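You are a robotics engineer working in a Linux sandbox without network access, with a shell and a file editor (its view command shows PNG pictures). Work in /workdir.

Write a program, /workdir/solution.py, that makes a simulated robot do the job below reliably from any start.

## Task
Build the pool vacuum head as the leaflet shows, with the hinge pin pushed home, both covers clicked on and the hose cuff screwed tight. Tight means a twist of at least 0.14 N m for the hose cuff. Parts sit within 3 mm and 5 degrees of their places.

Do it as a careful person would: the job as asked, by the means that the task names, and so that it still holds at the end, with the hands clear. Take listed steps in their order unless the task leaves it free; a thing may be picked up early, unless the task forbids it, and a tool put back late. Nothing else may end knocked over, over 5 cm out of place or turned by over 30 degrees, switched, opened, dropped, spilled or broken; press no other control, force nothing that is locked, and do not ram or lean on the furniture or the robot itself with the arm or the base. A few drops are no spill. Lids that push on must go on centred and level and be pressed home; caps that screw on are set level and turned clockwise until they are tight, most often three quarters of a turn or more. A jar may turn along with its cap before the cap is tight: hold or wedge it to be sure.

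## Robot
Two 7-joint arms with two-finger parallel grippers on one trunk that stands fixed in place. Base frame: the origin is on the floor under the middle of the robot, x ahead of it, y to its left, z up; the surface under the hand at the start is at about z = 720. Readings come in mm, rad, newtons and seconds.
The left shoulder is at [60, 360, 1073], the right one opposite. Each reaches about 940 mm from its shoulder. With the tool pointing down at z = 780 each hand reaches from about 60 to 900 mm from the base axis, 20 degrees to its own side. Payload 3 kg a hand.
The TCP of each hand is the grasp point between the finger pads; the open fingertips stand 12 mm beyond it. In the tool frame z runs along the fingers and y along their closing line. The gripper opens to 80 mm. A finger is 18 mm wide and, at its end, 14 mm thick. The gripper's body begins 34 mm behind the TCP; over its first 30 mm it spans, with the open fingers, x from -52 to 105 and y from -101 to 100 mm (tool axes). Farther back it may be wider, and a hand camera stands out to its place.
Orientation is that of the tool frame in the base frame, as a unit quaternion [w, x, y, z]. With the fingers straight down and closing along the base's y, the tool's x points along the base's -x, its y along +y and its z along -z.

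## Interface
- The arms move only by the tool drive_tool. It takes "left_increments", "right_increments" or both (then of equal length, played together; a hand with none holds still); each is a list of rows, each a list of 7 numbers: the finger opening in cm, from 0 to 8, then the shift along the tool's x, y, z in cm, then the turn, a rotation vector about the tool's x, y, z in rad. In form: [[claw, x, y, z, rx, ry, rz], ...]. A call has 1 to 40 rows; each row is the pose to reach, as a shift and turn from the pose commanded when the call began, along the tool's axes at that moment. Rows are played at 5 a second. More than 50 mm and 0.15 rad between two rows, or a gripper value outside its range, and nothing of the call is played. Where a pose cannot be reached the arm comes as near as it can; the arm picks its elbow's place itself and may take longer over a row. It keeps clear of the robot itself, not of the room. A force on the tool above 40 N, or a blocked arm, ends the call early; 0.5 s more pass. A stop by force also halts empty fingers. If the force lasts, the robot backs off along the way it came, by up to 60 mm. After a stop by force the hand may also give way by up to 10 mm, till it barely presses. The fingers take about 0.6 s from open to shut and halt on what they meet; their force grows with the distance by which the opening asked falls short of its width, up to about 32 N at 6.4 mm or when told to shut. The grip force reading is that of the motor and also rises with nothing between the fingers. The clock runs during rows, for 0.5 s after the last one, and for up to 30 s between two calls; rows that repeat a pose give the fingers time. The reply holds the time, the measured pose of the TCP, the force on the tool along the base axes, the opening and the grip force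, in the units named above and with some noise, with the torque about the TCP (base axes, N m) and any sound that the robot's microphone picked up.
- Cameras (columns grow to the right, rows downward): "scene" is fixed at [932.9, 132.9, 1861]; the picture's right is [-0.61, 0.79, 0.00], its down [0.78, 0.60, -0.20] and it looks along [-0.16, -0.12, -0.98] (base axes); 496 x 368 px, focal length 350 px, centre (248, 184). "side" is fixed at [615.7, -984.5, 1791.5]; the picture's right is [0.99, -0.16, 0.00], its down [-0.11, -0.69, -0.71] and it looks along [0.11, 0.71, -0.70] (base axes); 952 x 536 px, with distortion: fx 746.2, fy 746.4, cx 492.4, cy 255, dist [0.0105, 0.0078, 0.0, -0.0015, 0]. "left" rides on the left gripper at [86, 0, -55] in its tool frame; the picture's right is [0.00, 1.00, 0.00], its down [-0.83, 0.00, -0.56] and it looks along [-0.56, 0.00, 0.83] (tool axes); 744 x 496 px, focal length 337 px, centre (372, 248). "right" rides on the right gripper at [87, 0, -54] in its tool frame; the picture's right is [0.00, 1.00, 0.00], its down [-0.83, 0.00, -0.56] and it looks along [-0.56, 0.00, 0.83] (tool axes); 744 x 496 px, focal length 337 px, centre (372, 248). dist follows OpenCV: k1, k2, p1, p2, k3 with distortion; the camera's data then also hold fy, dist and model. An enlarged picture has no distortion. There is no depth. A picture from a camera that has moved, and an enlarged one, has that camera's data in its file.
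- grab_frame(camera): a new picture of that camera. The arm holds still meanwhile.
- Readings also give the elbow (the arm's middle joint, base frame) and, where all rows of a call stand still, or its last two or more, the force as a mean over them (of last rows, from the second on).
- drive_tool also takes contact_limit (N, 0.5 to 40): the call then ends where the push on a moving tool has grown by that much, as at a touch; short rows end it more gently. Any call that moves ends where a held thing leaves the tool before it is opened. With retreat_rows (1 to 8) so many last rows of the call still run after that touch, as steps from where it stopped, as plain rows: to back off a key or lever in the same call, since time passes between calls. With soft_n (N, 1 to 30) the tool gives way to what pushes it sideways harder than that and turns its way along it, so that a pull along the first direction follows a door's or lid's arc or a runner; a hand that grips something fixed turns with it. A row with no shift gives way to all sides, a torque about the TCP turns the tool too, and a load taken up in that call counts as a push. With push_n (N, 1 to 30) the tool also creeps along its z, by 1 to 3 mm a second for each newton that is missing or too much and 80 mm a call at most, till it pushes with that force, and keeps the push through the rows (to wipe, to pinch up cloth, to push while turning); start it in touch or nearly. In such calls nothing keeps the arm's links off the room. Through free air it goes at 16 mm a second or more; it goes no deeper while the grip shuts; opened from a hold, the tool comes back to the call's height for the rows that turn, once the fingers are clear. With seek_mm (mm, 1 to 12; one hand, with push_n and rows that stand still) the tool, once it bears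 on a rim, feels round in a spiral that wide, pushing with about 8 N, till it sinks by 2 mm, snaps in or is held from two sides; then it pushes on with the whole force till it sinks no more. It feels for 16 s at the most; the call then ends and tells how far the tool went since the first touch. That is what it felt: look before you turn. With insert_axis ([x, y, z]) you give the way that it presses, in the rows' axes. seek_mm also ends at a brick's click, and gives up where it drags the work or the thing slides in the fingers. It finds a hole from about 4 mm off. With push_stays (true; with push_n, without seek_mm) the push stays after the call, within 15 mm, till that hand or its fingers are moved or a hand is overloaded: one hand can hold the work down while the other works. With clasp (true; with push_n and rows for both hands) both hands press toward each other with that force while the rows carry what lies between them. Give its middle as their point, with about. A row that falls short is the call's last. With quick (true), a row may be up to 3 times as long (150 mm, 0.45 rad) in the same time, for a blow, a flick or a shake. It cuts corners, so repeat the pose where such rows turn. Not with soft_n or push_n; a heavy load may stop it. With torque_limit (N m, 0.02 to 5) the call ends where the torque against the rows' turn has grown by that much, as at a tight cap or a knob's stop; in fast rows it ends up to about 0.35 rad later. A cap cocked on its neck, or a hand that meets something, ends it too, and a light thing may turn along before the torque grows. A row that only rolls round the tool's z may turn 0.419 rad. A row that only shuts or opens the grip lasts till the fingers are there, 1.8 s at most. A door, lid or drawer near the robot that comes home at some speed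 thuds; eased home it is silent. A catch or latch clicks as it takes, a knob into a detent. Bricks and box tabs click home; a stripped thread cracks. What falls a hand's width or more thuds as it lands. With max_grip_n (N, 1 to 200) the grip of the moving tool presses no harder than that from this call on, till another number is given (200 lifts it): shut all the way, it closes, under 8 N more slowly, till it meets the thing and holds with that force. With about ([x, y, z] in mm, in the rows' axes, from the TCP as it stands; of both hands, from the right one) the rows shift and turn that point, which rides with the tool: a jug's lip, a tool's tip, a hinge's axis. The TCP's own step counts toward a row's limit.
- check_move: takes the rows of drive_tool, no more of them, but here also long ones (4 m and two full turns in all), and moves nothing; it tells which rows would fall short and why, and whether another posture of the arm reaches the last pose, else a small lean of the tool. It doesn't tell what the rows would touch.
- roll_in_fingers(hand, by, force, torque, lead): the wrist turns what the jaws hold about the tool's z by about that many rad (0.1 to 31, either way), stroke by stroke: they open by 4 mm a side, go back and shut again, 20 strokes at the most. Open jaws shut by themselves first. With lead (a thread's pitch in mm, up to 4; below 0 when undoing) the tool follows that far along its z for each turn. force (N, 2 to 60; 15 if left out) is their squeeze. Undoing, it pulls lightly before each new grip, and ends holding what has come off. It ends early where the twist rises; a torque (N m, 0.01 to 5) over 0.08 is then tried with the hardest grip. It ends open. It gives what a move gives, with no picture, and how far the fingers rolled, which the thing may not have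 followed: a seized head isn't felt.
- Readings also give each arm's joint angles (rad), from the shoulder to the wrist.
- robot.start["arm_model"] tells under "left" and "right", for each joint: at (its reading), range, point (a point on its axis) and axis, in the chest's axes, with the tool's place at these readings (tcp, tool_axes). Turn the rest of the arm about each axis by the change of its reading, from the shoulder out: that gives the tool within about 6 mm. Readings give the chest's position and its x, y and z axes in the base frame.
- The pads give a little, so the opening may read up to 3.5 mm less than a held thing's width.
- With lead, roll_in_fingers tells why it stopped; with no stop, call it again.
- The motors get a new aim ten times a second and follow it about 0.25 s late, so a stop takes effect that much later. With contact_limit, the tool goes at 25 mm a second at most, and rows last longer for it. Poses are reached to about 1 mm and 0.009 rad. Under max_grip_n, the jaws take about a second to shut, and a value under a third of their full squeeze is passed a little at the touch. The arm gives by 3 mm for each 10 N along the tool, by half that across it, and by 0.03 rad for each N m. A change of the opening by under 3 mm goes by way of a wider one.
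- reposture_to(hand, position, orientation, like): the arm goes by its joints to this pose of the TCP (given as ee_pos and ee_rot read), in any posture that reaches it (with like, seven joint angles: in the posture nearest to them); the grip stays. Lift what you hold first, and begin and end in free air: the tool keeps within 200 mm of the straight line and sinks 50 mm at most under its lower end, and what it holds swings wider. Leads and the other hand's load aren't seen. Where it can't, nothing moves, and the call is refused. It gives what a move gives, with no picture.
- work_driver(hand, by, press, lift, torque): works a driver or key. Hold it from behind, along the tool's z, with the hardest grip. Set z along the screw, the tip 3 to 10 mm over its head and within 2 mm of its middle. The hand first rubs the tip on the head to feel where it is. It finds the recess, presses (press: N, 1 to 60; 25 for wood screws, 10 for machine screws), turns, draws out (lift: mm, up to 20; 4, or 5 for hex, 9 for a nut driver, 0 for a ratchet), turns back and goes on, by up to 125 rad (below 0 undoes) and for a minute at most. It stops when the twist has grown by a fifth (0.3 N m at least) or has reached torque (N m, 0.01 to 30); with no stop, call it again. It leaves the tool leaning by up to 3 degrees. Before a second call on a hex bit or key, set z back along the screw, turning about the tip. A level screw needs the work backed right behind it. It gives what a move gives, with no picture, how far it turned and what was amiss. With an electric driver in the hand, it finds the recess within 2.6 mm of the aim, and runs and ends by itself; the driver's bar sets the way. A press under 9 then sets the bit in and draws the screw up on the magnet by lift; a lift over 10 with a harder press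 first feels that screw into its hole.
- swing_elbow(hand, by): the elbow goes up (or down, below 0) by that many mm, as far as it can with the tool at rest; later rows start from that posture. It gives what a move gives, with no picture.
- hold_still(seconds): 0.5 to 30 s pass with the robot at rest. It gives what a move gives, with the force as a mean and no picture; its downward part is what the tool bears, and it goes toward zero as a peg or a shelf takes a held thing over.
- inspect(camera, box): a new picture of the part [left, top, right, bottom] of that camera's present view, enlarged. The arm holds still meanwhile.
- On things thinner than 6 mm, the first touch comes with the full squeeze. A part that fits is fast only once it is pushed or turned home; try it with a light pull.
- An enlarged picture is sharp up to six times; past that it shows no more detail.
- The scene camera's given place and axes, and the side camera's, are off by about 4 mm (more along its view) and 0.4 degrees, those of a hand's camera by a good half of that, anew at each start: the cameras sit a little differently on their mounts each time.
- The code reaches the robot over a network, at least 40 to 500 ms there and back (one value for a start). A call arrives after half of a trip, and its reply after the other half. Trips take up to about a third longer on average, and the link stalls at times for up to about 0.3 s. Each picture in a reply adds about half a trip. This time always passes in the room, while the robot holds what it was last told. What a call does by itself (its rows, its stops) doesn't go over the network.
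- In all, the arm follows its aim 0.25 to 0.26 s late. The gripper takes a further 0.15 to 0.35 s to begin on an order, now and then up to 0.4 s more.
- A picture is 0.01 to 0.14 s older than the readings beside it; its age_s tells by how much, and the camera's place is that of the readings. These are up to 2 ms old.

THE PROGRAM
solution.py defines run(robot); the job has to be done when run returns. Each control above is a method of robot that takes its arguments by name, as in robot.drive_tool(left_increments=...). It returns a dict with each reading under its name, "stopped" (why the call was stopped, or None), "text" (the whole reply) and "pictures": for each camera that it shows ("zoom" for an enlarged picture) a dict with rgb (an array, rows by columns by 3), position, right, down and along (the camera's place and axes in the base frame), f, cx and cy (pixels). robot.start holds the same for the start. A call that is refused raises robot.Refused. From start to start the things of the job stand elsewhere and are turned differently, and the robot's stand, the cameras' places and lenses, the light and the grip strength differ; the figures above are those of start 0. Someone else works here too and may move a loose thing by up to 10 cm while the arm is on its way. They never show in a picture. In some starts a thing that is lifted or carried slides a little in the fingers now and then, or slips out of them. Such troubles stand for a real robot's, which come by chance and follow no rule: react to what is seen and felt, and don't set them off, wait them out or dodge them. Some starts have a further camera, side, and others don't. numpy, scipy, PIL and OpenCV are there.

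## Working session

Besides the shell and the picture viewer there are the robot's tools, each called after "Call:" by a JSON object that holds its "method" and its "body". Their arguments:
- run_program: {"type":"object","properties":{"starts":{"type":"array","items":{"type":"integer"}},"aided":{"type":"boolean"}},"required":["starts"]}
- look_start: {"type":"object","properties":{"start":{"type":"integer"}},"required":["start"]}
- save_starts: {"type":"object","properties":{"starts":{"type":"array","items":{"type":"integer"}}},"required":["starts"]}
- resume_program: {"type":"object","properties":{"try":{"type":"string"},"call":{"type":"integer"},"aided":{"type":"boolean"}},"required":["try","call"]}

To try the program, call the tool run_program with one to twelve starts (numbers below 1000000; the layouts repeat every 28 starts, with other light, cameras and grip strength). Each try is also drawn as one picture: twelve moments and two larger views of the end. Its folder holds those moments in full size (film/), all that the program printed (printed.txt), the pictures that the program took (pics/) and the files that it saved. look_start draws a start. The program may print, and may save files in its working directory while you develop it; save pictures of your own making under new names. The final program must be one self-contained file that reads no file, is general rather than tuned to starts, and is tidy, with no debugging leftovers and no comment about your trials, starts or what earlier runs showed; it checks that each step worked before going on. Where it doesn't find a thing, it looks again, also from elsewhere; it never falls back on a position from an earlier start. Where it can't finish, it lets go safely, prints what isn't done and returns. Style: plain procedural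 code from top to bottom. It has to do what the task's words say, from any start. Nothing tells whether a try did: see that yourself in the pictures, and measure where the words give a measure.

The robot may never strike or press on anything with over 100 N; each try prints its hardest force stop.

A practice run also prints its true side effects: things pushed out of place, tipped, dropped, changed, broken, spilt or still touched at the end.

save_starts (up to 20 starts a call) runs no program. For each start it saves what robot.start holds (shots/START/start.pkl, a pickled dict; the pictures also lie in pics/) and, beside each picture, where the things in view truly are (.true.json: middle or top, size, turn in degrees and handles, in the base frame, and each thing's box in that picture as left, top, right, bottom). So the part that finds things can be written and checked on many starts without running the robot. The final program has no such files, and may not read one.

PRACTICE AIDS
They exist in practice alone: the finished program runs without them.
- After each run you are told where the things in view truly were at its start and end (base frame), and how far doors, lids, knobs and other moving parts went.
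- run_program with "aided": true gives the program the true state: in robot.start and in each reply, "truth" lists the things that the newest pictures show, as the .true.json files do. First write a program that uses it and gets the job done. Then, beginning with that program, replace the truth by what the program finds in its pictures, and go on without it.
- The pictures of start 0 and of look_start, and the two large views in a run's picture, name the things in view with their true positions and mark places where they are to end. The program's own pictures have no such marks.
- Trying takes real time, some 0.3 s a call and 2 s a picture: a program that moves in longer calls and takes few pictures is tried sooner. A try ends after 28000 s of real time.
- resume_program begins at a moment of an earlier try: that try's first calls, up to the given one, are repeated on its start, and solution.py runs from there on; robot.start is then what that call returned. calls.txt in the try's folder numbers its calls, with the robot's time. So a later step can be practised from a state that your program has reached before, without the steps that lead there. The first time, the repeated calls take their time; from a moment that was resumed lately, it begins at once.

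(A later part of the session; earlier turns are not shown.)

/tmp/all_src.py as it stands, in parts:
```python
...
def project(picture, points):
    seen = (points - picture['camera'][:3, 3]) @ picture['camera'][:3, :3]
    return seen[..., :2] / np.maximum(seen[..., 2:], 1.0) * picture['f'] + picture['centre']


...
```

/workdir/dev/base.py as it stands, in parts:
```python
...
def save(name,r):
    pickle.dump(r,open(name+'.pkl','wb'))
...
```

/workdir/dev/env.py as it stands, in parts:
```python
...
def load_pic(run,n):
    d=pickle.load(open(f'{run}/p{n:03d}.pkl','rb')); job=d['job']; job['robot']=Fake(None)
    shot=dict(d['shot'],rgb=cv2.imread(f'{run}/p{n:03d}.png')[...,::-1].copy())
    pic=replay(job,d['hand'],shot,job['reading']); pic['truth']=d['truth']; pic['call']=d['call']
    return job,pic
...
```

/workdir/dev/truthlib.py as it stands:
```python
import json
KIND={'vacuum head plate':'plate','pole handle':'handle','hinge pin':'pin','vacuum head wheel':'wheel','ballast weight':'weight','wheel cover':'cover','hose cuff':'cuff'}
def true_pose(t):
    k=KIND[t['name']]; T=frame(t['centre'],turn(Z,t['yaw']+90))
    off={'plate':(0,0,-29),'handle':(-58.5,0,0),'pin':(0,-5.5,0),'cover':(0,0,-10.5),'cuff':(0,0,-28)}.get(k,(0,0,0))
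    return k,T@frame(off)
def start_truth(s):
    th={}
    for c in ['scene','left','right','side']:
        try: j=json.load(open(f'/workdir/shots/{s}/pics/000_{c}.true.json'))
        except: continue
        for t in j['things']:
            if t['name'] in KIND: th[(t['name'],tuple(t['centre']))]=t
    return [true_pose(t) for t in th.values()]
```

```bash
cd /workdir; for s in 0 6 9; do echo == $s; tail -n 8 runs/033_start$s/printed.txt | cut -c1-200; tail -n 4 runs/033_start$s/calls.txt | cut -c1-200; done; cat dev/wrap.py; cat src/[a-y]_*.py > solution.py
```

```text
== 0
Not done: row 1 steps farther than a row can; nothing moved. Left to do: fit a wheel, fit a wheel, fit a wheel, fit a wheel, fit a weight, fit a weight, fit a weight, fit a weight, fit a cover, fit a 
pictures 85 calls 267 real 765 failed fits 14 {'drops': 0, 'surveys': 5, 'inspects': 4, 'installs': 3, 'aside': 2, 'pushes': 2, 'giveup': 0, 'short': 2, 'repost': 4, 'tumbled': 8}
263 594.9 s drive_tool
264 596.8 s drive_tool
265 598.7 s drive_tool
266 604.1 s drive_tool
== 6
Not done: row 1 steps farther than a row can; nothing moved. Left to do: fit a wheel, fit a wheel, fit a wheel, fit a wheel, fit a weight, fit a weight, fit a weight, fit a weight, fit a cover, fit a 
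pictures 120 calls 375 real 1112 failed fits 24 {'drops': 0, 'surveys': 7, 'inspects': 6, 'installs': 3, 'aside': 4, 'pushes': 2, 'giveup': 1, 'short': 4, 'repost': 9, 'tumbled': 12}
371 923.5 s drive_tool
372 925.5 s drive_tool
373 927.4 s drive_tool
374 932.3 s drive_tool
== 9
Not done: row 1 steps farther than a row can; nothing moved. Left to do: fit a wheel, fit a wheel, fit a wheel, fit a wheel, fit a weight, fit a weight, fit a weight, fit a weight, fit a cover, fit a 
pictures 49 calls 160 real 462 failed fits 8 {'drops': 0, 'surveys': 3, 'inspects': 2, 'installs': 3, 'aside': 0, 'pushes': 2, 'giveup': 0, 'short': 2, 'repost': 6, 'tumbled': 2}
156 327.7 s drive_tool
157 329.5 s drive_tool
158 331.3 s drive_tool
159 335.0 s drive_tool


# ================================================================ development wrapper
import pickle as _pk, time as _time, traceback as _tb
np.set_printoptions(suppress=True, precision=1, linewidth=200)
_KIND = {'vacuum head plate':'plate','pole handle':'handle','hinge pin':'pin','vacuum head wheel':'wheel','ballast weight':'weight','wheel cover':'cover','hose cuff':'cuff'}
_S = {'n': 0, 'calls': 0, 'depth': 0, 'truth': None, 'log': open('log.txt', 'w'), 't0': _time.time()}
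def _log(*a):
    print('  ' * _S['depth'] + ' '.join(str(x) for x in a), file=_S['log'], flush=True)
class _Robot:
    def __init__(s, r): s.r = r; s.start = r.start; s.Refused = r.Refused
    def __getattr__(s, name):
        def call(**kw):
            _S['calls'] += 1
            rep = getattr(s.r, name)(**kw)
            if name == 'grab_frame':
                _S['shot'] = rep['pictures'][kw['camera']]; _S['truth'] = rep.get('truth'); _S['n'] += 1
            elif name == 'drive_tool':
                h = 'left' if 'left_increments' in kw else 'right'
                extra = [l for l in rep['text'].split('\n') if not l.startswith(('stopped', 'stops so', 'left_', 'right_', 'chest', 'time_s', 'right joints', 'left joints'))]
                _log('c%d t%.0f' % (_S['calls'], rep['time_s']), h[0], len(kw[h + '_increments']), rep[h + '_ee_pos'], 'gap', rep[h + '_finger_gap'], 'F', rep[h + '_force'], 'Tz', rep[h + '_wrist_torque'][2],
                     {k: v for k, v in kw.items() if 'incr' not in k} or '', 'STOP ' + rep['stopped'].split(':')[-1][:40] if rep['stopped'] else '', extra or '')
            else: _log('c%d' % _S['calls'], name, kw, rep['text'].replace('\n', ' | ')[:700])
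            return rep
        return call
def _trace(name, show=lambda *a, **k: '', out=lambda r: r):
    f = globals()[name]
    def g(*a, **k):
        _log('>', name, show(*a, **k)); _S['depth'] += 1
        try: r = f(*a, **k)
        finally: _S['depth'] -= 1
        _log('<', name, out(r)); return r
    globals()[name] = g
_tp = take_picture
def take_picture(job, hand):
    p = _tp(job, hand); p['n'] = _S['n']; p['truth'] = _S['truth']
    shot = {k: v for k, v in _S['shot'].items() if k != 'rgb'}
    cv2.imwrite('p%03d.png' % p['n'], _S['shot']['rgb'][..., ::-1])
    state = {k: v for k, v in job.items() if k not in ('robot', 'reading')}
    state['reading'] = {k: v for k, v in job['reading'].items() if k not in ('pictures', 'truth', 'arm_model')}
    _pk.dump({'hand': hand, 'shot': shot, 'job': state, 'truth': _S['truth'], 'call': _S['calls']}, open('p%03d.pkl' % p['n'], 'wb'))
    return p
_fe = fit_edges
_S['tries'] = []
def fit_edges(pictures, kind, pose, spread, others, *a, **k):
    r = _fe(pictures, kind, pose, spread, others, *a, **k); _S['fit'] = r; _S['tries'].append(r); _S['pics'] = pictures
    return r
def _truth_error(pic, kind, pose):
    if not pic.get('truth'): return ''
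    c = SHAPES[kind]['middle'] if kind != 'plate' else np.array([0, 0, 29.])
    d = [carry(pose, c) - t['centre'] for t in pic['truth'] if _KIND.get(t['name']) == kind]
    return 'true_err %s' % min(d, key=np.linalg.norm) if d else 'no truth'
_me = measure
_fits = []
def measure(job, pictures, thing, spread, *a, **k):
    before = pose_of(job, thing); others = others_than(job, thing); kind = thing['kind']; _S['tries'] = []
    ok = _me(job, pictures, thing, spread, *a, **k); pose = pose_of(job, thing) if ok else _S['fit'][0]
    col = max(colour_share(p, kind, pose, others) for p in pictures)
    _fits.append({'n': [p['n'] for p in pictures], 'kind': kind, 'before': before, 'pose': pose, 'spread': spread, 'others': others, 'args': a, 'on': thing['on'], 'ok': ok})
    _log('p%s' % [p['n'] for p in pictures], kind, thing['on'], 'OK' if ok else 'FAIL', 'share', '/'.join('%.2f%s' % (r[1], '*' * np.allclose(r[0], pose)) for r in _S['tries']), 'col %.2f' % col, 'moved', offset(before, pose),
         ('place %s' % offset(np.eye(4), thing['place'])[:3]) if thing['on'] == 'plate' else '', _truth_error(pictures[0], kind, pose))
    return ok
_ft = find_tumbled
def find_tumbled(job, kind, spot, guesses=()):
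    n = len(job['things']); _S['tries'] = []; others = others_than(job, None); t0 = _time.time()
    _log('> find_tumbled', kind, spot); _S['depth'] += 1
    try: _ft(job, kind, spot, guesses)
    finally: _S['depth'] -= 1
    ok = len(job['things']) > n; tries = _S['tries'][1::2]
    if tries:
        pose = pose_of(job, job['things'][-1]) if ok else max(tries, key=lambda r: r[1])[0]
        _fits.append({'n': [p['n'] for p in _S['pics']], 'kind': kind, 'before': pose, 'pose': pose, 'others': others, 'on': 'tumbled', 'ok': ok})
        _log('< find_tumbled', ok, [p['n'] for p in _S['pics']], '/'.join('%.2f%s' % (r[1], '*' * np.allclose(r[0], pose)) for r in tries), offset(np.eye(4), pose), _truth_error(_S['pics'][0], kind, pose), '%.0fs' % (_time.time() - t0))
def _things(job): return 'lacking %s ' % lacking(job) + ' '.join('%s%s' % (t['kind'], middle_of(job, t).round().astype(int)) for t in things_on(job, 'table'))
def _plan(p): return p and '%s cost %.1f grip %s' % (p['hand'], p['cost'], offset(frame(rotation=DOWN), p['grip']))
_trace('survey', out=lambda r: _things(_S['job']))
_trace('calibrate', lambda job, hand: hand, lambda r: (r, round(_S['fit'][1], 2), _S['job']['table'], [offset(_S['job']['listed mount'][h], _S['job']['mount'][h]).round(2).tolist() for h in SIDE]))
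_gr = grasp
def grasp(job, plan):
    _log('plan', plan['thing']['kind'], middle_of(job, plan['thing']), _plan(plan)); return _gr(job, plan)
_trace('install', lambda job, kind, seat, whim: (kind, seat, whim, 'real %.0f s' % (_time.time() - _S['t0'])))
for _n in ('shift_plate', 'grasp', 'line_up', 'push_in', 'put_in', 'give_up', 'set_down', 'make_way', 'leave', 'screw_tight', 'inspect', 'find_plate'):
    if _n in globals(): _trace(_n)
_be = begin
def begin(robot):
    _S['job'] = _be(robot); return _S['job']
_run = run
def run(robot):
    try: _run(_Robot(robot))
    except Exception: _log(_tb.format_exc()); raise
    finally:
        _pk.dump(_fits, open('fits.pkl', 'wb'))
        print('pictures', _S['n'], 'calls', _S['calls'], 'real', round(_time.time() - _S['t0']), 'failed fits', sum(not f['ok'] for f in _fits), {k: open('log.txt').read().count(v) for k, v in dict(drops='left the tool', surveys='> survey', inspects='> inspect', installs='> install', aside='> make_way', pushes='> push_in', giveup='> give_up', short='out of reach', repost='reposture_to', tumbled='> find_tumbled').items()})

# injected drops, for testing the recovery only
import os as _os
_DROP = globals().get('_DROP', {})
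_rng = np.random.default_rng()
def _drop(job, plan, shift):
    hand = plan['hand']; a = job['aim'][hand]; _log('INJECT drop', plan['thing']['kind'], shift)
    job['gap'][hand] = min(80, plan['width'] + 25)
    drive(job, hand, [a] * 2 + [frame(shift * k / 3) @ a for k in (1, 2, 3)] + [frame(shift) @ a] * 2); move(job, hand, raised(job['aim'][hand], 40)); set_fingers(job, hand, 0)
_lu = line_up
def line_up(job, plan, seat):
    k = plan['thing']['kind']
    if 'plate' in _DROP.get(k, ()):
        _DROP[k].remove('plate'); hand = plan['hand']
        move(job, hand, frame([*_rng.normal(size=2) * 15, 10]) @ job['aim'][hand]); _drop(job, plan, np.r_[_rng.normal(size=2) * 10, 10]); return False
    return _lu(job, plan, seat)
_li = lift
def lift(job, plan):
    ok = _li(job, plan); k = plan['thing']['kind']
    if ok and 'table' in _DROP.get(k, ()):
        _DROP[k].remove('table'); hand = plan['hand']
        move(job, hand, raised(job['aim'][hand], _rng.uniform(10, 45)) @ spin(unit(_rng.normal(size=3)), 12)); _drop(job, plan, np.r_[_rng.normal(size=2) * 25, 20]); return False
    return ok
```

Call:
{"method": "run_program", "body": {"starts": [2024,2025,2026]}}

```text
start 2024: the program ran to its end; ended at 801 s after 432 calls; force stops 0; side effects: none; picture: runs/034_start2024/film.png
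truly, at the start (base frame, mm): vacuum head plate middle [768.0, 62.0, 749.0], turned -97.0 degrees; pole handle middle [668.0, -167.0, 733.0], turned -108.0 degrees; hinge pin middle [613.0, -274.0, 730.0], turned -69.0 degrees; vacuum head wheel middle [835.0, -205.0, 748.0], turned -92.0 degrees; ballast weight middle [663.0, 480.0, 728.0], turned -119.0 degrees; vacuum head wheel middle [833.0, -265.0, 748.0], turned -92.0 degrees; ballast weight middle [621.0, 414.0, 728.0], turned -113.0 degrees; vacuum head wheel middle [828.0, -324.0, 748.0], turned -92.0 degrees; ballast weight middle [624.0, 339.0, 728.0], turned -91.0 degrees; vacuum head wheel middle [828.0, -385.0, 748.0], turned -92.0 degrees; ballast weight middle [603.0, 199.0, 728.0], turned -100.0 degrees; wheel cover middle [838.0, 461.0, 730.0], turned -98.0 degrees; wheel cover middle [785.0, 309.0, 730.0], turned -102.0 degrees; hose cuff middle [719.0, -256.0, 748.0], turned -111.0 degrees
truly, at the end (base frame, mm): vacuum head plate middle [660.0, -10.0, 749.0], turned -91.0 degrees; pole handle middle [718.0, -12.0, 766.0], turned -91.0 degrees; hinge pin middle [659.0, -26.0, 765.0], turned -90.0 degrees; vacuum head wheel middle [603.0, -108.0, 743.0], turned -91.0 degrees; ballast weight middle [657.0, -141.0, 742.0], turned -91.0 degrees; vacuum head wheel middle [607.0, 92.0, 743.0], turned -91.0 degrees; ballast weight middle [662.0, 122.0, 742.0], turned -91.0 degrees; vacuum head wheel middle [713.0, -112.0, 743.0], turned -91.0 degrees; ballast weight middle [662.0, 59.0, 742.0], turned -92.0 degrees; vacuum head wheel middle [718.0, 88.0, 743.0], turned -91.0 degrees; ballast weight middle [659.0, -79.0, 742.0], turned -91.0 degrees; wheel cover middle [662.0, 90.0, 763.0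], turned -91.0 degrees; wheel cover middle [657.0, -110.0, 763.0], turned -91.0 degrees; hose cuff middle [608.0, -9.0, 778.0], turned 82.0 degrees; slotted lateral middle [761.0, -552.0, 734.0], turned -87.0 degrees; slotted lateral middle [751.0, -618.0, 734.0], turned -92.0 degrees

start 2025: the program ran to its end; ended at 797 s after 374 calls; force stops 0; side effects: none; picture: runs/034_start2025/film.png
truly, at the start (base frame, mm): vacuum head plate middle [748.0, 43.0, 749.0], turned -82.0 degrees; pole handle middle [691.0, -192.0, 733.0], turned -95.0 degrees; hinge pin middle [609.0, -297.0, 730.0], turned -67.0 degrees; vacuum head wheel middle [814.0, -224.0, 748.0], turned -69.0 degrees; ballast weight middle [667.0, 434.0, 728.0], turned -79.0 degrees; vacuum head wheel middle [835.0, -281.0, 748.0], turned -69.0 degrees; ballast weight middle [672.0, 359.0, 728.0], turned -88.0 degrees; vacuum head wheel middle [854.0, -337.0, 748.0], turned -69.0 degrees; ballast weight middle [608.0, 301.0, 728.0], turned -83.0 degrees; vacuum head wheel middle [878.0, -393.0, 748.0], turned -69.0 degrees; ballast weight middle [621.0, 233.0, 728.0], turned -95.0 degrees; wheel cover middle [860.0, 428.0, 730.0], turned -93.0 degrees; wheel cover middle [842.0, 296.0, 730.0], turned -91.0 degrees; hose cuff middle [699.0, -287.0, 748.0], turned -57.0 degrees; wheel rest middle [845.0, -309.0, 725.0], turned -69.0 degrees
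truly, at the end (base frame, mm): vacuum head plate middle [649.0, -18.0, 749.0], turned -91.0 degrees; pole handle middle [707.0, -18.0, 766.0], turned -90.0 degrees; hinge pin middle [649.0, -32.0, 766.0], turned -90.0 degrees; vacuum head wheel middle [704.0, 81.0, 743.0], turned -91.0 degrees; ballast weight middle [649.0, 51.0, 742.0], turned -91.0 degrees; vacuum head wheel middle [702.0, -118.0, 743.0], turned -90.0 degrees; ballast weight middle [648.0, -149.0, 742.0], turned -91.0 degrees; vacuum head wheel middle [595.0, 83.0, 743.0], turned -91.0 degrees; ballast weight middle [648.0, -88.0, 742.0], turned -91.0 degrees; vacuum head wheel middle [593.0, -118.0, 743.0], turned -90.0 degrees; ballast weight middle [650.0, 113.0, 742.0], turned -91.0 degrees; wheel cover middle [650.0, 82.0, 763.0], turned -91.0 degrees; wheel cover middle [648.0, -118.0, 763.0], turned -91.0 degrees; hose cuff middle [597.0, -18.0, 778.0], turned 152.0 degrees; slotted lateral middle [761.0, -552.0, 734.0], turned -87.0 degrees; slotted lateral middle [751.0, -618.0, 734.0], turned -92.0 degrees

start 2026: the program ran to its end; ended at 865 s after 430 calls; force stops 0; side effects: none; picture: runs/034_start2026/film.png
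truly, at the start (base frame, mm): vacuum head plate middle [792.0, 67.0, 749.0], turned -82.0 degrees; pole handle middle [687.0, -140.0, 733.0], turned -91.0 degrees; hinge pin middle [701.0, -324.0, 730.0], turned -93.0 degrees; vacuum head wheel middle [813.0, -193.0, 748.0], turned -74.0 degrees; ballast weight middle [649.0, 441.0, 728.0], turned -91.0 degrees; vacuum head wheel middle [829.0, -251.0, 748.0], turned -74.0 degrees; ballast weight middle [626.0, 378.0, 728.0], turned -73.0 degrees; vacuum head wheel middle [843.0, -309.0, 748.0], turned -74.0 degrees; ballast weight middle [613.0, 206.0, 728.0], turned -78.0 degrees; vacuum head wheel middle [862.0, -366.0, 748.0], turned -74.0 degrees; ballast weight middle [626.0, 271.0, 728.0], turned -120.0 degrees; wheel cover middle [815.0, 456.0, 730.0], turned -106.0 degrees; wheel cover middle [804.0, 309.0, 730.0], turned -97.0 degrees; hose cuff middle [667.0, -195.0, 748.0], turned -88.0 degrees; slotted lateral middle [751.0, -618.0, 734.0], turned -92.0 degrees
truly, at the end (base frame, mm): vacuum head plate middle [672.0, 17.0, 749.0], turned -93.0 degrees; pole handle middle [731.0, 13.0, 766.0], turned -93.0 degrees; hinge pin middle [671.0, 3.0, 766.0], turned -94.0 degrees; vacuum head wheel middle [622.0, 121.0, 743.0], turned -93.0 degrees; ballast weight middle [675.0, 87.0, 742.0], turned -93.0 degrees; vacuum head wheel middle [721.0, -86.0, 743.0], turned -93.0 degrees; ballast weight middle [679.0, 148.0, 742.0], turned -93.0 degrees; vacuum head wheel middle [732.0, 115.0, 743.0], turned -93.0 degrees; ballast weight middle [669.0, -52.0, 742.0], turned -93.0 degrees; vacuum head wheel middle [612.0, -80.0, 743.0], turned -93.0 degrees; ballast weight middle [665.0, -114.0, 742.0],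 turned -93.0 degrees; wheel cover middle [667.0, -83.0, 763.0], turned -93.0 degrees; wheel cover middle [677.0, 117.0, 763.0], turned -93.0 degrees; hose cuff middle [620.0, 20.0, 778.0], turned 105.0 degrees; slotted lateral middle [761.0, -552.0, 734.0], turned -87.0 degrees; slotted lateral middle [751.0, -618.0, 734.0], turned -92.0 degrees
```

```bash
cd /workdir; cp solution.py dev/solution_034.py; cat dev/part.sh dev/show.py dev/env.py; tailer(){ awk '/NOTE (now|low|across|tilted)/{buf=""} {buf=buf"\n"$0} END{print buf}' runs/$1/log.txt | grep -v '^ *c[0-9]' | cut -c1-190 | head -${2:-45}; }; echo; echo ==== 3; tailer 033_start3 60
```

```text
# part.sh RUN PATTERN FROM TO [nth]
L=/workdir/runs/$1/log.txt; n=$(grep -n "$2" $L | sed -n "${5:-1}p" | cut -d: -f1); sed -n "$((n+$3)),$((n+$4))p" $L | grep -v "plate table OK share 0.[6-9].\* " | sed 's/Tz [-0-9.]*//; s/ col / c/; s/{.contact_limit.: \([0-9]*\)}/L\1/; s/^ *//' | cut -c1-${W:-165}
# show.py RUN [-k kind] [-c cols] [-r raw] n n n : overlays of the logged fits
exec(open('/workdir/dev/env.py').read())
a=sys.argv[1:]; run=glob.glob('/workdir/runs/'+a.pop(0))[0]; kind=None; cols=2; raw=False
while a[0].startswith('-'):
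    o=a.pop(0)
    if o=='-k': kind=a.pop(0)
    if o=='-c': cols=int(a.pop(0))
    if o=='-r': raw=True
F=fits(run); ims=[]
for n in map(int,a):
    job,pic=load_pic(run,n)
    th=[{'kind':f['kind'],'pose':f['pose'],'others':f['others'],'c':(0,255,0) if f['ok'] else (255,0,255)} for f in F if n in f['n']]
    sel=[t for t in th if t['kind']==kind]
    if sel:
        px=project(pic,carry(sel[-1]['pose'],SHAPES[kind]['corners'])).clip(0,pic['size']); c=(px.min(0)+px.max(0))/2
        w=min(744,max((px.max(0)-px.min(0))*(1,1.5))*1.3); x0=int(np.clip(c[0]-w/2,0,744-w)); y0=int(np.clip(c[1]-w/3,0,496-w/1.5)); w=int(w); h=int(w/1.5)
        pic['rgb']=pic['rgb'][y0:y0+h,x0:x0+w]; sc=744/w
        im=cv2.resize(pic['rgb'],(744,496),interpolation=cv2.INTER_CUBIC)
        for t in [] if raw else th:
            pts,_=visible_edges(pic,t['kind'],t['pose'],t['others'])
            for u,v in ((project(pic,carry(t['pose'],pts))-(x0,y0)+.5)*(744/w,496/h)-.5): cv2.circle(im,(int(u*8+.5),int(v*8+.5)),9,t['c'],-1,cv2.LINE_AA,3)
    else: im=draw(pic,[] if raw else th,1)
    cv2.putText(im,str(n),(5,22),0,.7,(255,255,0),2); ims.append(im)
while len(ims)%cols: ims.append(ims[0]*0)
Image.fromarray(np.vstack([np.hstack(ims[i:i+cols]) for i in range(0,len(ims),cols)])).save('/workdir/m0.png')
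import pickle,time,json,sys,glob,os
from PIL import Image
SRC=''.join(open(f).read() for f in sorted(glob.glob('/workdir/src/[a-y]_*.py')))
exec(compile(SRC,'/tmp/all_src.py','exec')); open('/tmp/all_src.py','w').write(SRC)
exec(open('/workdir/dev/truthlib.py').read())
np.set_printoptions(suppress=True,precision=2,linewidth=200)
def given(shot): return frame(shot['position'],Rotation.from_matrix(np.c_[shot['right'],shot['down'],shot['along']]).as_matrix())
class Fake:
    def __init__(s,start): s.start=start
    def grab_frame(s,camera): return {'pictures':{camera:s.shot}}
def replay(job,hand,shot,read):
    job['robot'].shot=shot; job['reading']=read; p=take_picture(job,hand); p['rgb']=shot['rgb']; return p
def draw(pic,things,scale=2,colors=None):
    im=cv2.resize(np.ascontiguousarray(pic['rgb']),None,fx=scale,fy=scale,interpolation=cv2.INTER_CUBIC)
    for i,t in enumerate(things):
        pts,_=visible_edges(pic,t['kind'],t['pose'],t.get('others',[]))
        c=t.get('c',(0,255,0))
        for u,v in ((project(pic,carry(t['pose'],pts))+0.5)*scale-0.5): cv2.circle(im,(int(u*8+.5),int(v*8+.5)),6,c,-1,cv2.LINE_AA,3)
        if 'label' in t and len(pts):
            u,v=project(pic,carry(t['pose'],SHAPES[t['kind']]['middle']))*scale; cv2.putText(im,t['label'],(int(u),int(v)),0,.45,(255,255,0),1,cv2.LINE_AA)
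    return im
def err(kind,pose,truths):
    best=None
    m=SHAPES[kind]['middle']
    for k,T in truths:
        if k!=kind: continue
        d=carry(pose,m)-carry(T,m)
        if kind in AXES: a=np.degrees(np.arccos(min(1,abs((pose[:3,:3]@AXES[kind])@(T[:3,:3]@AXES[kind])))))
        else: a=min(apart(pose@t,T)[1] for t in TWINS[kind])
        if best is None or np.linalg.norm(d)<np.linalg.norm(best[0]): best=(d,a)
    return best
def load_pic(run,n):
    d=pickle.load(open(f'{run}/p{n:03d}.pkl','rb')); job=d['job']; job['robot']=Fake(None)
    shot=dict(d['shot'],rgb=cv2.imread(f'{run}/p{n:03d}.png')[...,::-1].copy())
    pic=replay(job,d['hand'],shot,job['reading']); pic['truth']=d['truth']; pic['call']=d['call']
    return job,pic
def fits(run): return pickle.load(open(f'{run}/fits.pkl','rb'))

==== 3

NOTE now plate 9/20 [687.   7. 836.] [array([725.,  29., 752.])]
> survey 
  p[42] plate table OK share 0.76* col 0.96 moved [ 2.8 -1.2 -0.  -0.   0.  -0.1]  true_err [ 2.2 -1.6 -0.1]
  p[42] weight table OK share 1.00* col 1.00 moved [ 0.2  0.3 -0.  -0.  -0.  -0. ]  true_err [ 2.8 -1.4 -0. ]
  p[42] cuff table FAIL share 0.00* col 0.00 moved [0. 0. 0. 0. 0. 0.]  true_err [-0.   0.2  0.2]
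  p[43] cuff table OK share 0.89* col 1.00 moved [-0.2 -0.   0.  -0.  -0.  -0. ]  true_err [-0.2  0.2  0.2]
  p[42] weight table OK share 0.98* col 1.00 moved [-0.  -0.5 -0.  -0.   0.  -0.1]  true_err [ 2.  -2.1 -0. ]
  p[42] wheel table OK share 0.78* col 1.00 moved [-0.   0.4 -0.  -0.  -0.  -0.3]  true_err [ 4.4 -2.9 -1.2]
  p[42] wheel table FAIL share 0.00* col 0.00 moved [0. 0. 0. 0. 0. 0.]  true_err [ 0.5 -0.4 -1.1]
  p[43] wheel table OK share 0.81* col 1.00 moved [ 0.   0.1 -0.  -0.   0.   0. ]  true_err [ 0.5 -0.5 -1.1]
  p[42] cover table OK share 0.86* col 1.00 moved [ 0.2  0.4  0.  -0.  -0.  -0. ]  true_err [ 2.8 -1.4  0.7]
  p[42] weight table OK share 0.88* col 1.00 moved [ 0.1  1.2 -0.   0.  -0.   1.2]  true_err [ 2.5 -0.8 -0. ]
  p[42] weight table OK share 0.73* col 1.00 moved [ 0.2 -0.5 -0.  -0.   0.  -0.3]  true_err [ 1.2 -2.4 -0. ]
  p[42] cover table OK share 0.80* col 1.00 moved [ 0.3  0.4  0.   0.  -0.   0. ]  true_err [ 3.7 -0.6  0.7]
  p[42] wheel table FAIL share 0.00* col 0.00 moved [0. 0. 0. 0. 0. 0.]  true_err [ 1.6  0.5 -0.9]
  p[43] wheel table OK share 0.74* col 1.00 moved [ 0.2 -0.3  0.  -0.  -0.  -0.3]  true_err [ 1.8  0.2 -0.9]
  > find_tumbled wheel [728.1  24.3 746. ]
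  < find_tumbled True [44, 45, 46] 0.25/0.25/0.26/0.26/0.54*/0.29/0.28/0.29/0.27 [724.8  27.8 752.4 -71.3   8.2  28.6] true_err [-0.2 -1.2  0.4] 28s
  > inspect 
    p[47, 48, 49] plate table OK share 0.81* col 0.98 moved [-2.7  1.8  0.4  0.  -0.  -0.1]  true_err [-0.5  0.3  0.3]
    p[47, 48, 49] handle plate OK share 0.78* col 1.00 moved [ 0.2 -0.7 -0.2 -0.5 -0.1  0.1] place [-0.3 -0.6 46.1] true_err [-0.4  0.2  0.6]
    p[47, 48, 49] pin plate OK share 0.77* col 0.93 moved [ 0.2  0.2 -0.2  0.2 -0.   0.1] place [  0.2 -19.   45.7] true_err [-0.5  0.8  0.1]
    p[47, 48, 49] wheel plate OK share 0.89* col 1.00 moved [ 1.8 -1.2 -0.3 -1.7 -0.  -1.6] place [62.2 37.3 32.9] true_err [-0.6  0.5  1.1]
  < inspect None
< survey lacking [] plate[662  -7 754] weight[685 237 728] cuff[ 719 -334  748] weight[648 357 728] wheel[ 851 -192  747] wheel[ 841 -248  747] cover[826 291 731] weight[672 305 728] weight[
> make_way 
  > shift_plate 
  < shift_plate False
  > grasp 
    plan wheel [724.4  29.5 753.1] left cost 30.3 grip [ -0.    4.5  -5.4  31.3  31.3 -86. ]
    p[50] plate table OK share 0.69* col 0.98 moved [ 0.1 -1.9 -0.1 -0.  -0.   0.3]  true_err [-0.4 -1.7  0.2]
    p[50] wheel plate OK share 0.92* col 1.00 moved [ 0.1  0.   0.  -0.3 -0.   0.2] place [62.3 37.4 32.8] true_err [-0.6 -1.1  1. ]
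    p[51] plate table OK share 0.78* col 0.99 moved [-0.1  0.1  0.1 -0.   0.  -0.1]  true_err [-0.5 -1.5  0.3]
    p[51] wheel plate OK share 0.95* col 0.98 moved [ 0.1 -0.1  0.  -0.6 -0.   0.1] place [62.4 37.4 32.9] true_err [-0.6 -1.   1.1]
  < grasp True
  > set_down 
    > find_tumbled wheel [810.9  69.2 741.4]
    < find_tumbled True [54] 0.64/0.64/0.78/0.64/0.65/0.78/0.27/0.48/0.77/0.30/0.31/0.27/0.32 [813.8  68.1 742.2  -8.9  14.8  65.1] true_err [ 2.8 -0.9  0.2] 29s
  < set_down None
< make_way None
> make_way 
  > shift_plate 
  < shift_plate False
  > grasp 
    plan wheel [813.8  68.1 742.2] left cost 7.3 grip [  0.   -2.4  -6.6 -15.7 -15.7 -89. ]
    p[55] wheel table OK share 0.89* col 1.00 moved [-1.6  0.8 -0.  -0.3  0.  -0.6]  true_err [ 1.4 -2.   0.6]
    p[56] wheel table OK share 0.85* col 1.00 moved [-0.1 -0.2 -0.4  0.1 -0.  -0.1]  true_err [ 1.5 -2.3  0.2]
  < grasp True
  > set_down 
    > find_tumbled wheel [809.8  69.7 742.1]
    < find_tumbled True [59] 0.66/0.66/0.80/0.65/0.39/0.80*/0.66/0.30/0.24/0.32/0.29/0.37/0.29 [809.3  66.8 742.4   7.8 -11.6  65.5] true_err [ 2.3 -1.2  0.4] 39s
  < set_down None
< make_way None
> make_way 
  > shift_plate 
  < shift_plate False
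  > grasp 
    plan wheel [809.3  66.8 742.4] left cost 8.5 grip [  0.   -1.2  -6.9  -7.9  -7.9 -89.8]
    p[60] wheel table OK share 0.90* col 1.00 moved [-1.5  0.7  0.3 -0.2 -0.  -0.1]  true_err [ 1.  -2.3  0.3]
```

```bash
cd /workdir; cat > dev/tailer.sh <<'E'
awk '/NOTE (now|low|across|tilted)/{buf=""} {buf=buf"\n"$0} END{print buf}' /workdir/runs/$1/log.txt | grep -v '^ *c[0-9]' | grep -v -E '(weight|cover|cuff|handle|pin|plate) (table|plate) (OK|FAIL)|shift_plate|share 0.00|^ *> |< (inspect|make_way|set_down) None' | sed 's/^ *//; s/ col [0-9.]*//; s/moved \[[^]]*\]//' | cut -c1-${W:-150} | head -${2:-30}
E
for s in 11 15 10; do echo ==== $s; sh dev/tailer.sh 033_start$s 26; done
```

```text
==== 11

NOTE now plate 9/15 [692. -43. 837.] [array([689., -45., 752.])]
p[66] wheel table OK share 0.79*   true_err [-0.6  0.1 -1. ]
p[65] wheel table OK share 0.69*   true_err [ 0.4  2.2 -1.1]
p[66] wheel table OK share 0.75*   true_err [ 0.8 -0.2 -1. ]
< find_tumbled False [67, 68, 69] 0.30/0.32/0.34*/0.33/0.27/0.30/0.33/0.29 [687.6 -45.7 753.8 131.9  46.   47.7] true_err [-1.4 -0.7  1.8] 32s
< find_tumbled False [73, 74, 75] 0.13/0.14/0.27*/0.15/0.11/0.14/0.11 [ 711.    90.   737.8   -4.5 -157.7   22.9] true_err [ 22.  135.  -14.2] 35s
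< find_tumbled False [76, 77, 78] 0.30/0.31/0.32/0.32/0.30/0.35*/0.31/0.34 [688.5 -45.3 752.6 -41.7  65.6  -4.8] true_err [-0.5 -0.3  0.6] 25s
< find_tumbled False [85, 86, 87] 0.31/0.32/0.23/0.33*/0.31/0.32/0.29/0.29 [686.1 -47.2 757.7 105.3  80.5  87.3] true_err [-2.9 -2.2  5.7] 29s
< find_tumbled False [88, 89, 90] 0.28/0.36/0.34/0.34/0.33/0.27/0.37/0.38* [687.5 -47.2 754.9  -6.4  54.5 -64.2] true_err [-1.5 -2.2  2.9] 21s
< find_tumbled False [91, 92, 93] 0.24*/0.13/0.20/0.18/0.13 [714.4  90.  729.3 -62.9 -58.1  17.9] true_err [ 25.4 135.  -22.7] 22s
< find_tumbled False [97, 98, 99] 0.29/0.30/0.30/0.30/0.26/0.37/0.38*/0.26 [687.3 -46.2 755.6 -73.8  -1.7 -55.9] true_err [-1.7 -1.2  3.6] 35s
< find_tumbled False [104, 105, 106] 0.14/0.11/0.23/0.15/0.22/0.20/0.11/0.33*/0.19 [717.9  87.4 727.  170.1  -5.3  -1.2] true_err [ 28.9 132.4 -25. ] 
< find_tumbled False [107, 108, 109] 0.27/0.29/0.30/0.28/0.33/0.25/0.34*/0.32 [ 688.8  -45.6  752.7   69.7 -110.7  -47.3] true_err [-0.2 -0.6  0.7] 23
< find_tumbled True [113, 114, 115] 0.29/0.31/0.26/0.30/0.34/0.30/0.83* [688.4 -45.8 753.2  55.5  58.3 109.5] true_err [-0.6 -0.8  1.2] 22s
p[116, 117, 118] wheel plate OK share 0.81*  place [ 28.8 -33.6  32.9] true_err [-0.3 -0.8  0.9]
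< survey lacking [] plate[660 -12 754] weight[683 281 728] cuff[ 690 -232  748] weight[631 361 728] cover[844 303 731] wheel[ 865 -259  747] wheel[ 87
p[120] wheel table OK share 0.76*   true_err [-0.7  0.2 -1. ]
p[119] wheel table OK share 0.79*   true_err [ 0.6  1.7 -1.1]
p[120] wheel table OK share 0.77*   true_err [ 1.  -0.3 -1. ]
p[121, 122, 123] wheel plate OK share 0.80*  place [ 28.6 -33.5  33.2] true_err [-0.5 -0.7  1.3]
< survey lacking [] plate[660 -12 754] weight[683 281 728] cuff[ 690 -232  748] weight[631 360 728] cover[844 303 731] wheel[ 865 -259  747] wheel[ 87
p[125] wheel table OK share 0.78*   true_err [-0.7  0.5 -1. ]
p[124] wheel table OK share 0.79*   true_err [ 0.7  1.4 -1.1]
p[125] wheel table OK share 0.75*   true_err [ 0.9 -0.  -1. ]
p[126, 127, 128] wheel plate OK share 0.80*  place [ 28.6 -33.5  33.1] true_err [-0.5 -0.7  1.1]
==== 15

NOTE low plate 8/12 [640.  31. 827.] [array([631.,  41., 753.])]
p[122] wheel table OK share 0.81*   true_err [-2.2  0.8 -1.5]
p[123] wheel table OK share 0.75*   true_err [-0.3  0.3 -0.8]
p[123] wheel table OK share 0.71*   true_err [ 0.9 -0.1 -1. ]
< find_tumbled False [124, 125, 126] 0.26/0.29/0.42*/0.27/0.29/0.26/0.31/0.30 [630.3  41.7 747.4  26.6 129.7 113.7] true_err [-0.7  0.7 -5.6] 20s
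< find_tumbled False [127, 128, 129] 0.29/0.24/0.27/0.32/0.27/0.30/0.38*/0.30 [ 632.7   43.8  753.   -18.9 -103.8   99.6] true_err [1.7 2.8 0. ] 23s
< find_tumbled False [131] 0.40*/0.32/0.26/0.17/0.23/0.20/0.20/0.18/0.17/0.17/0.12/0.13 [ 925.9  201.   744.3 -106.9  113.7  -65. ] true_err [294.9 16
< find_tumbled False [132, 133, 134] 0.36*/0.14/0.13/0.15/0.16/0.18/0.20 [629.5  41.  749.3 -42.9 -97.6 102.6] true_err [-1.5  0.  -3.7] 15s
< find_tumbled False [135, 136, 137] 0.28/0.23/0.26/0.28/0.27/0.26/0.32/0.32* [ 632.3   41.1  749.5  -21.3 -161.3  -65.4] true_err [ 1.3  0.1 -3.5] 18
< find_tumbled False [142, 143, 144] 0.34*/0.31/0.29/0.27/0.30/0.28/0.30/0.33 [630.4  43.  752.3  92.9 -41.5  42.3] true_err [-0.6  2.  -0.7] 23s
< find_tumbled True [145] 0.53*/0.20/0.24/0.19/0.09/0.16/0.14/0.18/0.23/0.23/0.22 [ 926.3  222.7  741.4 -110.1  108.8  -52.6] true_err [295.3 181.7 -1
< survey lacking [] plate[663  -8 754] wheel[ 853 -184  746] weight[674 362 728] weight[636 309 728] weight[660 451 728] cover[821 258 731] wheel[ 856
plan wheel [926.3 222.7 741.4] left cost 14.5 grip [ -0.    1.2  -6.9   7.9   7.9 -89.8]
p[149] wheel table FAIL share 0.18/0.11*   true_err [283.2 178.7  -9.3]
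< grasp False
p[150] wheel table OK share 0.88*   true_err [-2.3  0.6 -1.5]
p[151] wheel table OK share 0.74*   true_err [-0.5  0.3 -0.8]
p[151] wheel table OK share 0.75*   true_err [ 0.5  0.  -1. ]
p[150] wheel table FAIL share 0.40*   true_err [289.7 182.  -11.6]
p[151] wheel table FAIL share 0.24*   true_err [295.  183.3 -11.6]
< find_tumbled False [152, 153, 154] 0.28/0.41*/0.28/0.26/0.23/0.27/0.36/0.24 [ 631.3   43.7  750.1  -13.6 -115.8 -128.6] true_err [ 0.3  2.7 -2.9] 27
< find_tumbled False [155, 156, 157] 0.27/0.29/0.35*/0.28/0.26/0.29/0.33/0.26 [633.   43.9 754.5  91.3  94.1  61.8] true_err [2.  2.9 1.5] 22s
< find_tumbled False [158, 159, 160] 0.23*/0.17/0.14/0.15 [ 636.    55.3  765.    77.3  -18.5 -132.1] true_err [ 5.  14.3 12. ] 14s
< find_tumbled True [161] 0.55*/0.21/0.22/0.20/0.38/0.46/0.22/0.20/0.16/0.19/0.24 [ 927.8  215.9  740.8 -111.5  101.2  -37.5] true_err [296.8 174.9 -1
< survey lacking [] plate[663  -8 754] wheel[ 853 -184  746] weight[674 363 728] weight[635 309 728] weight[659 451 728] cover[821 258 731] wheel[ 856
==== 10

NOTE tilted plate 16/18 [713.  87. 836.] [array([688.,  60., 756.]), array([ 984., -164.,  738.])]
p[104] wheel table OK share 0.85*   true_err [ 2.6  5.9 -1.5]
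p[105] wheel table OK share 0.79*   true_err [ 0.1  1.  -0.2]
p[105] wheel table FAIL share 0.13*   true_err [-50.1 -28.8  -9.2]
< find_tumbled False [106, 107, 108] 0.31/0.28/0.23/0.32*/0.30/0.29/0.24/0.31 [692.1  62.4 753.8  43.2 -85.2  -4.2] true_err [ 4.1  2.4 -2.2] 33s
< find_tumbled False [110] 0.32*/0.17/0.19/0.21/0.19/0.14/0.18/0.20/0.18/0.23/0.22 [ 925.6  214.1  737.8 -112.7   94.9  -38.8] true_err [237.6 154.1 -
< find_tumbled False [111, 112] 0.30/0.17/0.26/0.33*/0.19/0.15/0.22/0.23/0.22/0.19 [ 924.2  211.1  743.   121.6 -106.3   78.9] true_err [236.2 151.1 -
< find_tumbled False [113, 114, 115] 0.27/0.28/0.33*/0.30/0.27/0.26/0.24/0.32 [ 692.3   62.   754.1   13.  -132.7   73.1] true_err [ 4.3  2.  -1.9] 24
< find_tumbled False [116, 117, 118] 0.29/0.48*/0.44/0.29/0.35/0.28/0.23/0.47 [691.4  62.1 758.   99.6  -6.3  37.2] true_err [3.4 2.1 2. ] 22s
< find_tumbled False [123, 124, 125] 0.28/0.33/0.33/0.29/0.33*/0.29/0.28/0.29 [689.7  61.  760.3  12.1  29.5 -88.5] true_err [1.7 1.  4.3] 18s
< find_tumbled False [127] 0.19/0.18/0.26/0.34*/0.16/0.19/0.21/0.20/0.19/0.22/0.21 [ 931.3  216.5  741.6 -103.1  108.6  -65.8] true_err [243.3 156.5 -
< find_tumbled False [128, 129, 130] 0.49*/0.30/0.26/0.26/0.32/0.28/0.48/0.30 [691.8  61.7 756.7  83.5   6.4  47.6] true_err [3.8 1.7 0.7] 24s
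< find_tumbled False [131] 0.31/0.24/0.17/0.16/0.20/0.20/0.23/0.21/0.23/0.31/0.42* [923.1 220.9 748.  102.1   7.3 136. ] true_err [235.1 160.9  -8. ] 
< find_tumbled False [133] 0.16/0.16/0.24*/0.20/0.20/0.16/0.21/0.22/0.21/0.22/0.22 [925.5 203.8 739.9 -93.8  33.1  31. ] true_err [237.5 143.8 -16.1] 
< find_tumbled False [138, 139, 140] 0.20/0.29/0.27/0.27/0.30/0.28/0.29/0.31*/0.22 [690.5  63.  754.  116.4  18.   38. ] true_err [ 2.5  3.  -2. ] 27s
< find_tumbled False [141, 142, 143] 0.29/0.33/0.32/0.31/0.32/0.33/0.33/0.33* [ 689.6   61.5  759.7   27.4   43.9 -100.1] true_err [1.6 1.5 3.7] 21s
< find_tumbled False [145] 0.24/0.16/0.23/0.18/0.22/0.17/0.22/0.18/0.18/0.26*/0.19/0.17 [ 937.6  224.9  738.6   40.8 -134.4    4.9] true_err [249.6 16
< find_tumbled False [146] 0.19/0.54/0.48/0.20/0.28/0.60*/0.21/0.22/0.19/0.26/0.22 [ 922.8  215.8  742.9   86.4 -105.8   94.1] true_err [234.8 155.8 -
< survey lacking ['wheel'] plate[654  -9 754] weight[630 274 728] weight[629 381 728] weight[653 444 728] weight[617 209 728] cover[807 312 730] wheel
p[150] wheel table OK share 0.85*   true_err [ 2.4  6.4 -1.5]
p[151] wheel table OK share 0.82*   true_err [-0.3  1.3 -0.2]
< find_tumbled False [152, 153, 154] 0.30/0.31/0.27/0.31/0.30/0.32*/0.29/0.24 [ 689.4   62.3  758.1   80.4 -133.5   -7.4] true_err [1.4 2.3 2.1] 19s
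< find_tumbled False [156] 0.20/0.15/0.23/0.24/0.16/0.19/0.22/0.26/0.61*/0.19/0.18/0.23 [ 919.8  209.5  742.4 -105.6  113.6  -81.1] true_err [231.8 14
< find_tumbled False [157, 158, 159] 0.31/0.28/0.21/0.32/0.33/0.34*/0.34/0.32 [691.4  60.1 757.3  88.9  10.8  79.2] true_err [3.4 0.1 1.3] 18s
< find_tumbled False [160] 0.20/0.37/0.46*/0.40/0.21/0.20/0.20/0.22/0.26/0.19/0.45/0.30 [ 924.2  222.3  742.   101.5 -112.2   86.9] true_err [236.2 16
```

```bash
cd /workdir; cat dev/bench.sh; cat dev/bench.py 2>/dev/null | head -50; python - <<'E'
exec(open('/workdir/dev/env.py').read())
ims=[]
for run,ns,c in (('033_start11',(67,68,69),(689,-45,752)),('033_start15',(124,125,126),(631,41,753)),('033_start10',(106,107,108),(688,60,756))):
    row=[]
    for n in ns:
        job,pic=load_pic('/workdir/runs/'+run,n)
        u,v=project(pic,np.array(c,float)).astype(int)
        im=np.pad(pic['rgb'],((100,100),(100,100),(0,0)))[v+10:v+190,u-20:u+220]
        row.append(cv2.resize(im,None,fx=2,fy=2,interpolation=cv2.INTER_CUBIC))
    ims.append(np.hstack(row))
print([t for t in pic['truth'] if 'wheel' in t['name']][:2])
Image.fromarray(np.vstack(ims)).save('m0.png')
E
```

```text
cd /workdir; export OMP_NUM_THREADS=1 OPENBLAS_NUM_THREADS=1
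out=$1; shift
python dev/bench.py 0 2 "$@" > /tmp/b0.txt 2>&1 & python dev/bench.py 1 2 "$@" > /tmp/b1.txt 2>&1; wait
sort -n /tmp/b0.txt /tmp/b1.txt > dev/$out.txt; awk '{print $3,$7}' dev/$out.txt | sort | uniq -c | tr '\n' ';'; echo
# bench.py PART PARTS [all]: replays find_tumbled cases
exec(open('/workdir/dev/env.py').read())
cv2.setNumThreads(1)
cases=pickle.load(open('/workdir/dev/cases.pkl','rb'))
part,parts=int(sys.argv[1]),int(sys.argv[2])
ids=[i for i,c in enumerate(cases) if c['ok']=='False' or not c['near'] or i%5==0]
if sys.argv[3:]: ids=range(len(cases)) if sys.argv[3]=='all' else list(map(int,sys.argv[3:]))
_fe=fit_edges; tries=[]
def fit_edges(*a,**k):
    r=_fe(*a,**k); tries.append(r); return r
for i in list(ids)[part::parts]:
    c=cases[i]; loaded=[load_pic(c['run'],n) for n in c['ns']]; job=loaded[0][0]; job.setdefault('rest',[])
    look_round=lambda *a: [p for _,p in loaded]
    n=len(job['things']); t0=time.time(); tries.clear(); find_tumbled(job,c['kind'],c['spot'])
    ok=len(job['things'])>n; e=sh=None
    if ok:
        pose=pose_of(job,job['things'][-1]); sh=max(s for p,s in tries if np.allclose(p,pose))
        e=np.linalg.norm(middle_of(job,job['things'][-1])-c['truth']['centre']) if c['truth'] else 999
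    verdict='GOOD' if ok and e<3 else 'WRONG' if ok else 'miss' if c['near'] else 'none'
    print(i,c['run'][14:],c['kind'],c['ns'][0],'was',c['ok'],verdict,'err %.1f share %.2f'%(e,sh) if ok else 'best %.2f'%max([s for _,s in tries],default=0),'%.0fs'%(time.time()-t0),flush=True)
[{'name': 'vacuum head wheel', 'centre': [809.0, -185.0, 748.0], 'size': [38.0, 44.0, 44.0], 'yaw': -78.0, 'tilt': 8, 'foot_top_z': [723.0, 772.0]}, {'name': 'vacuum head wheel', 'centre': [818.0, -221.0, 748.0], 'size': [38.0, 44.0, 44.0], 'yaw': -57.0, 'tilt': 46, 'foot_top_z': [715.0, 780.0]}]
```

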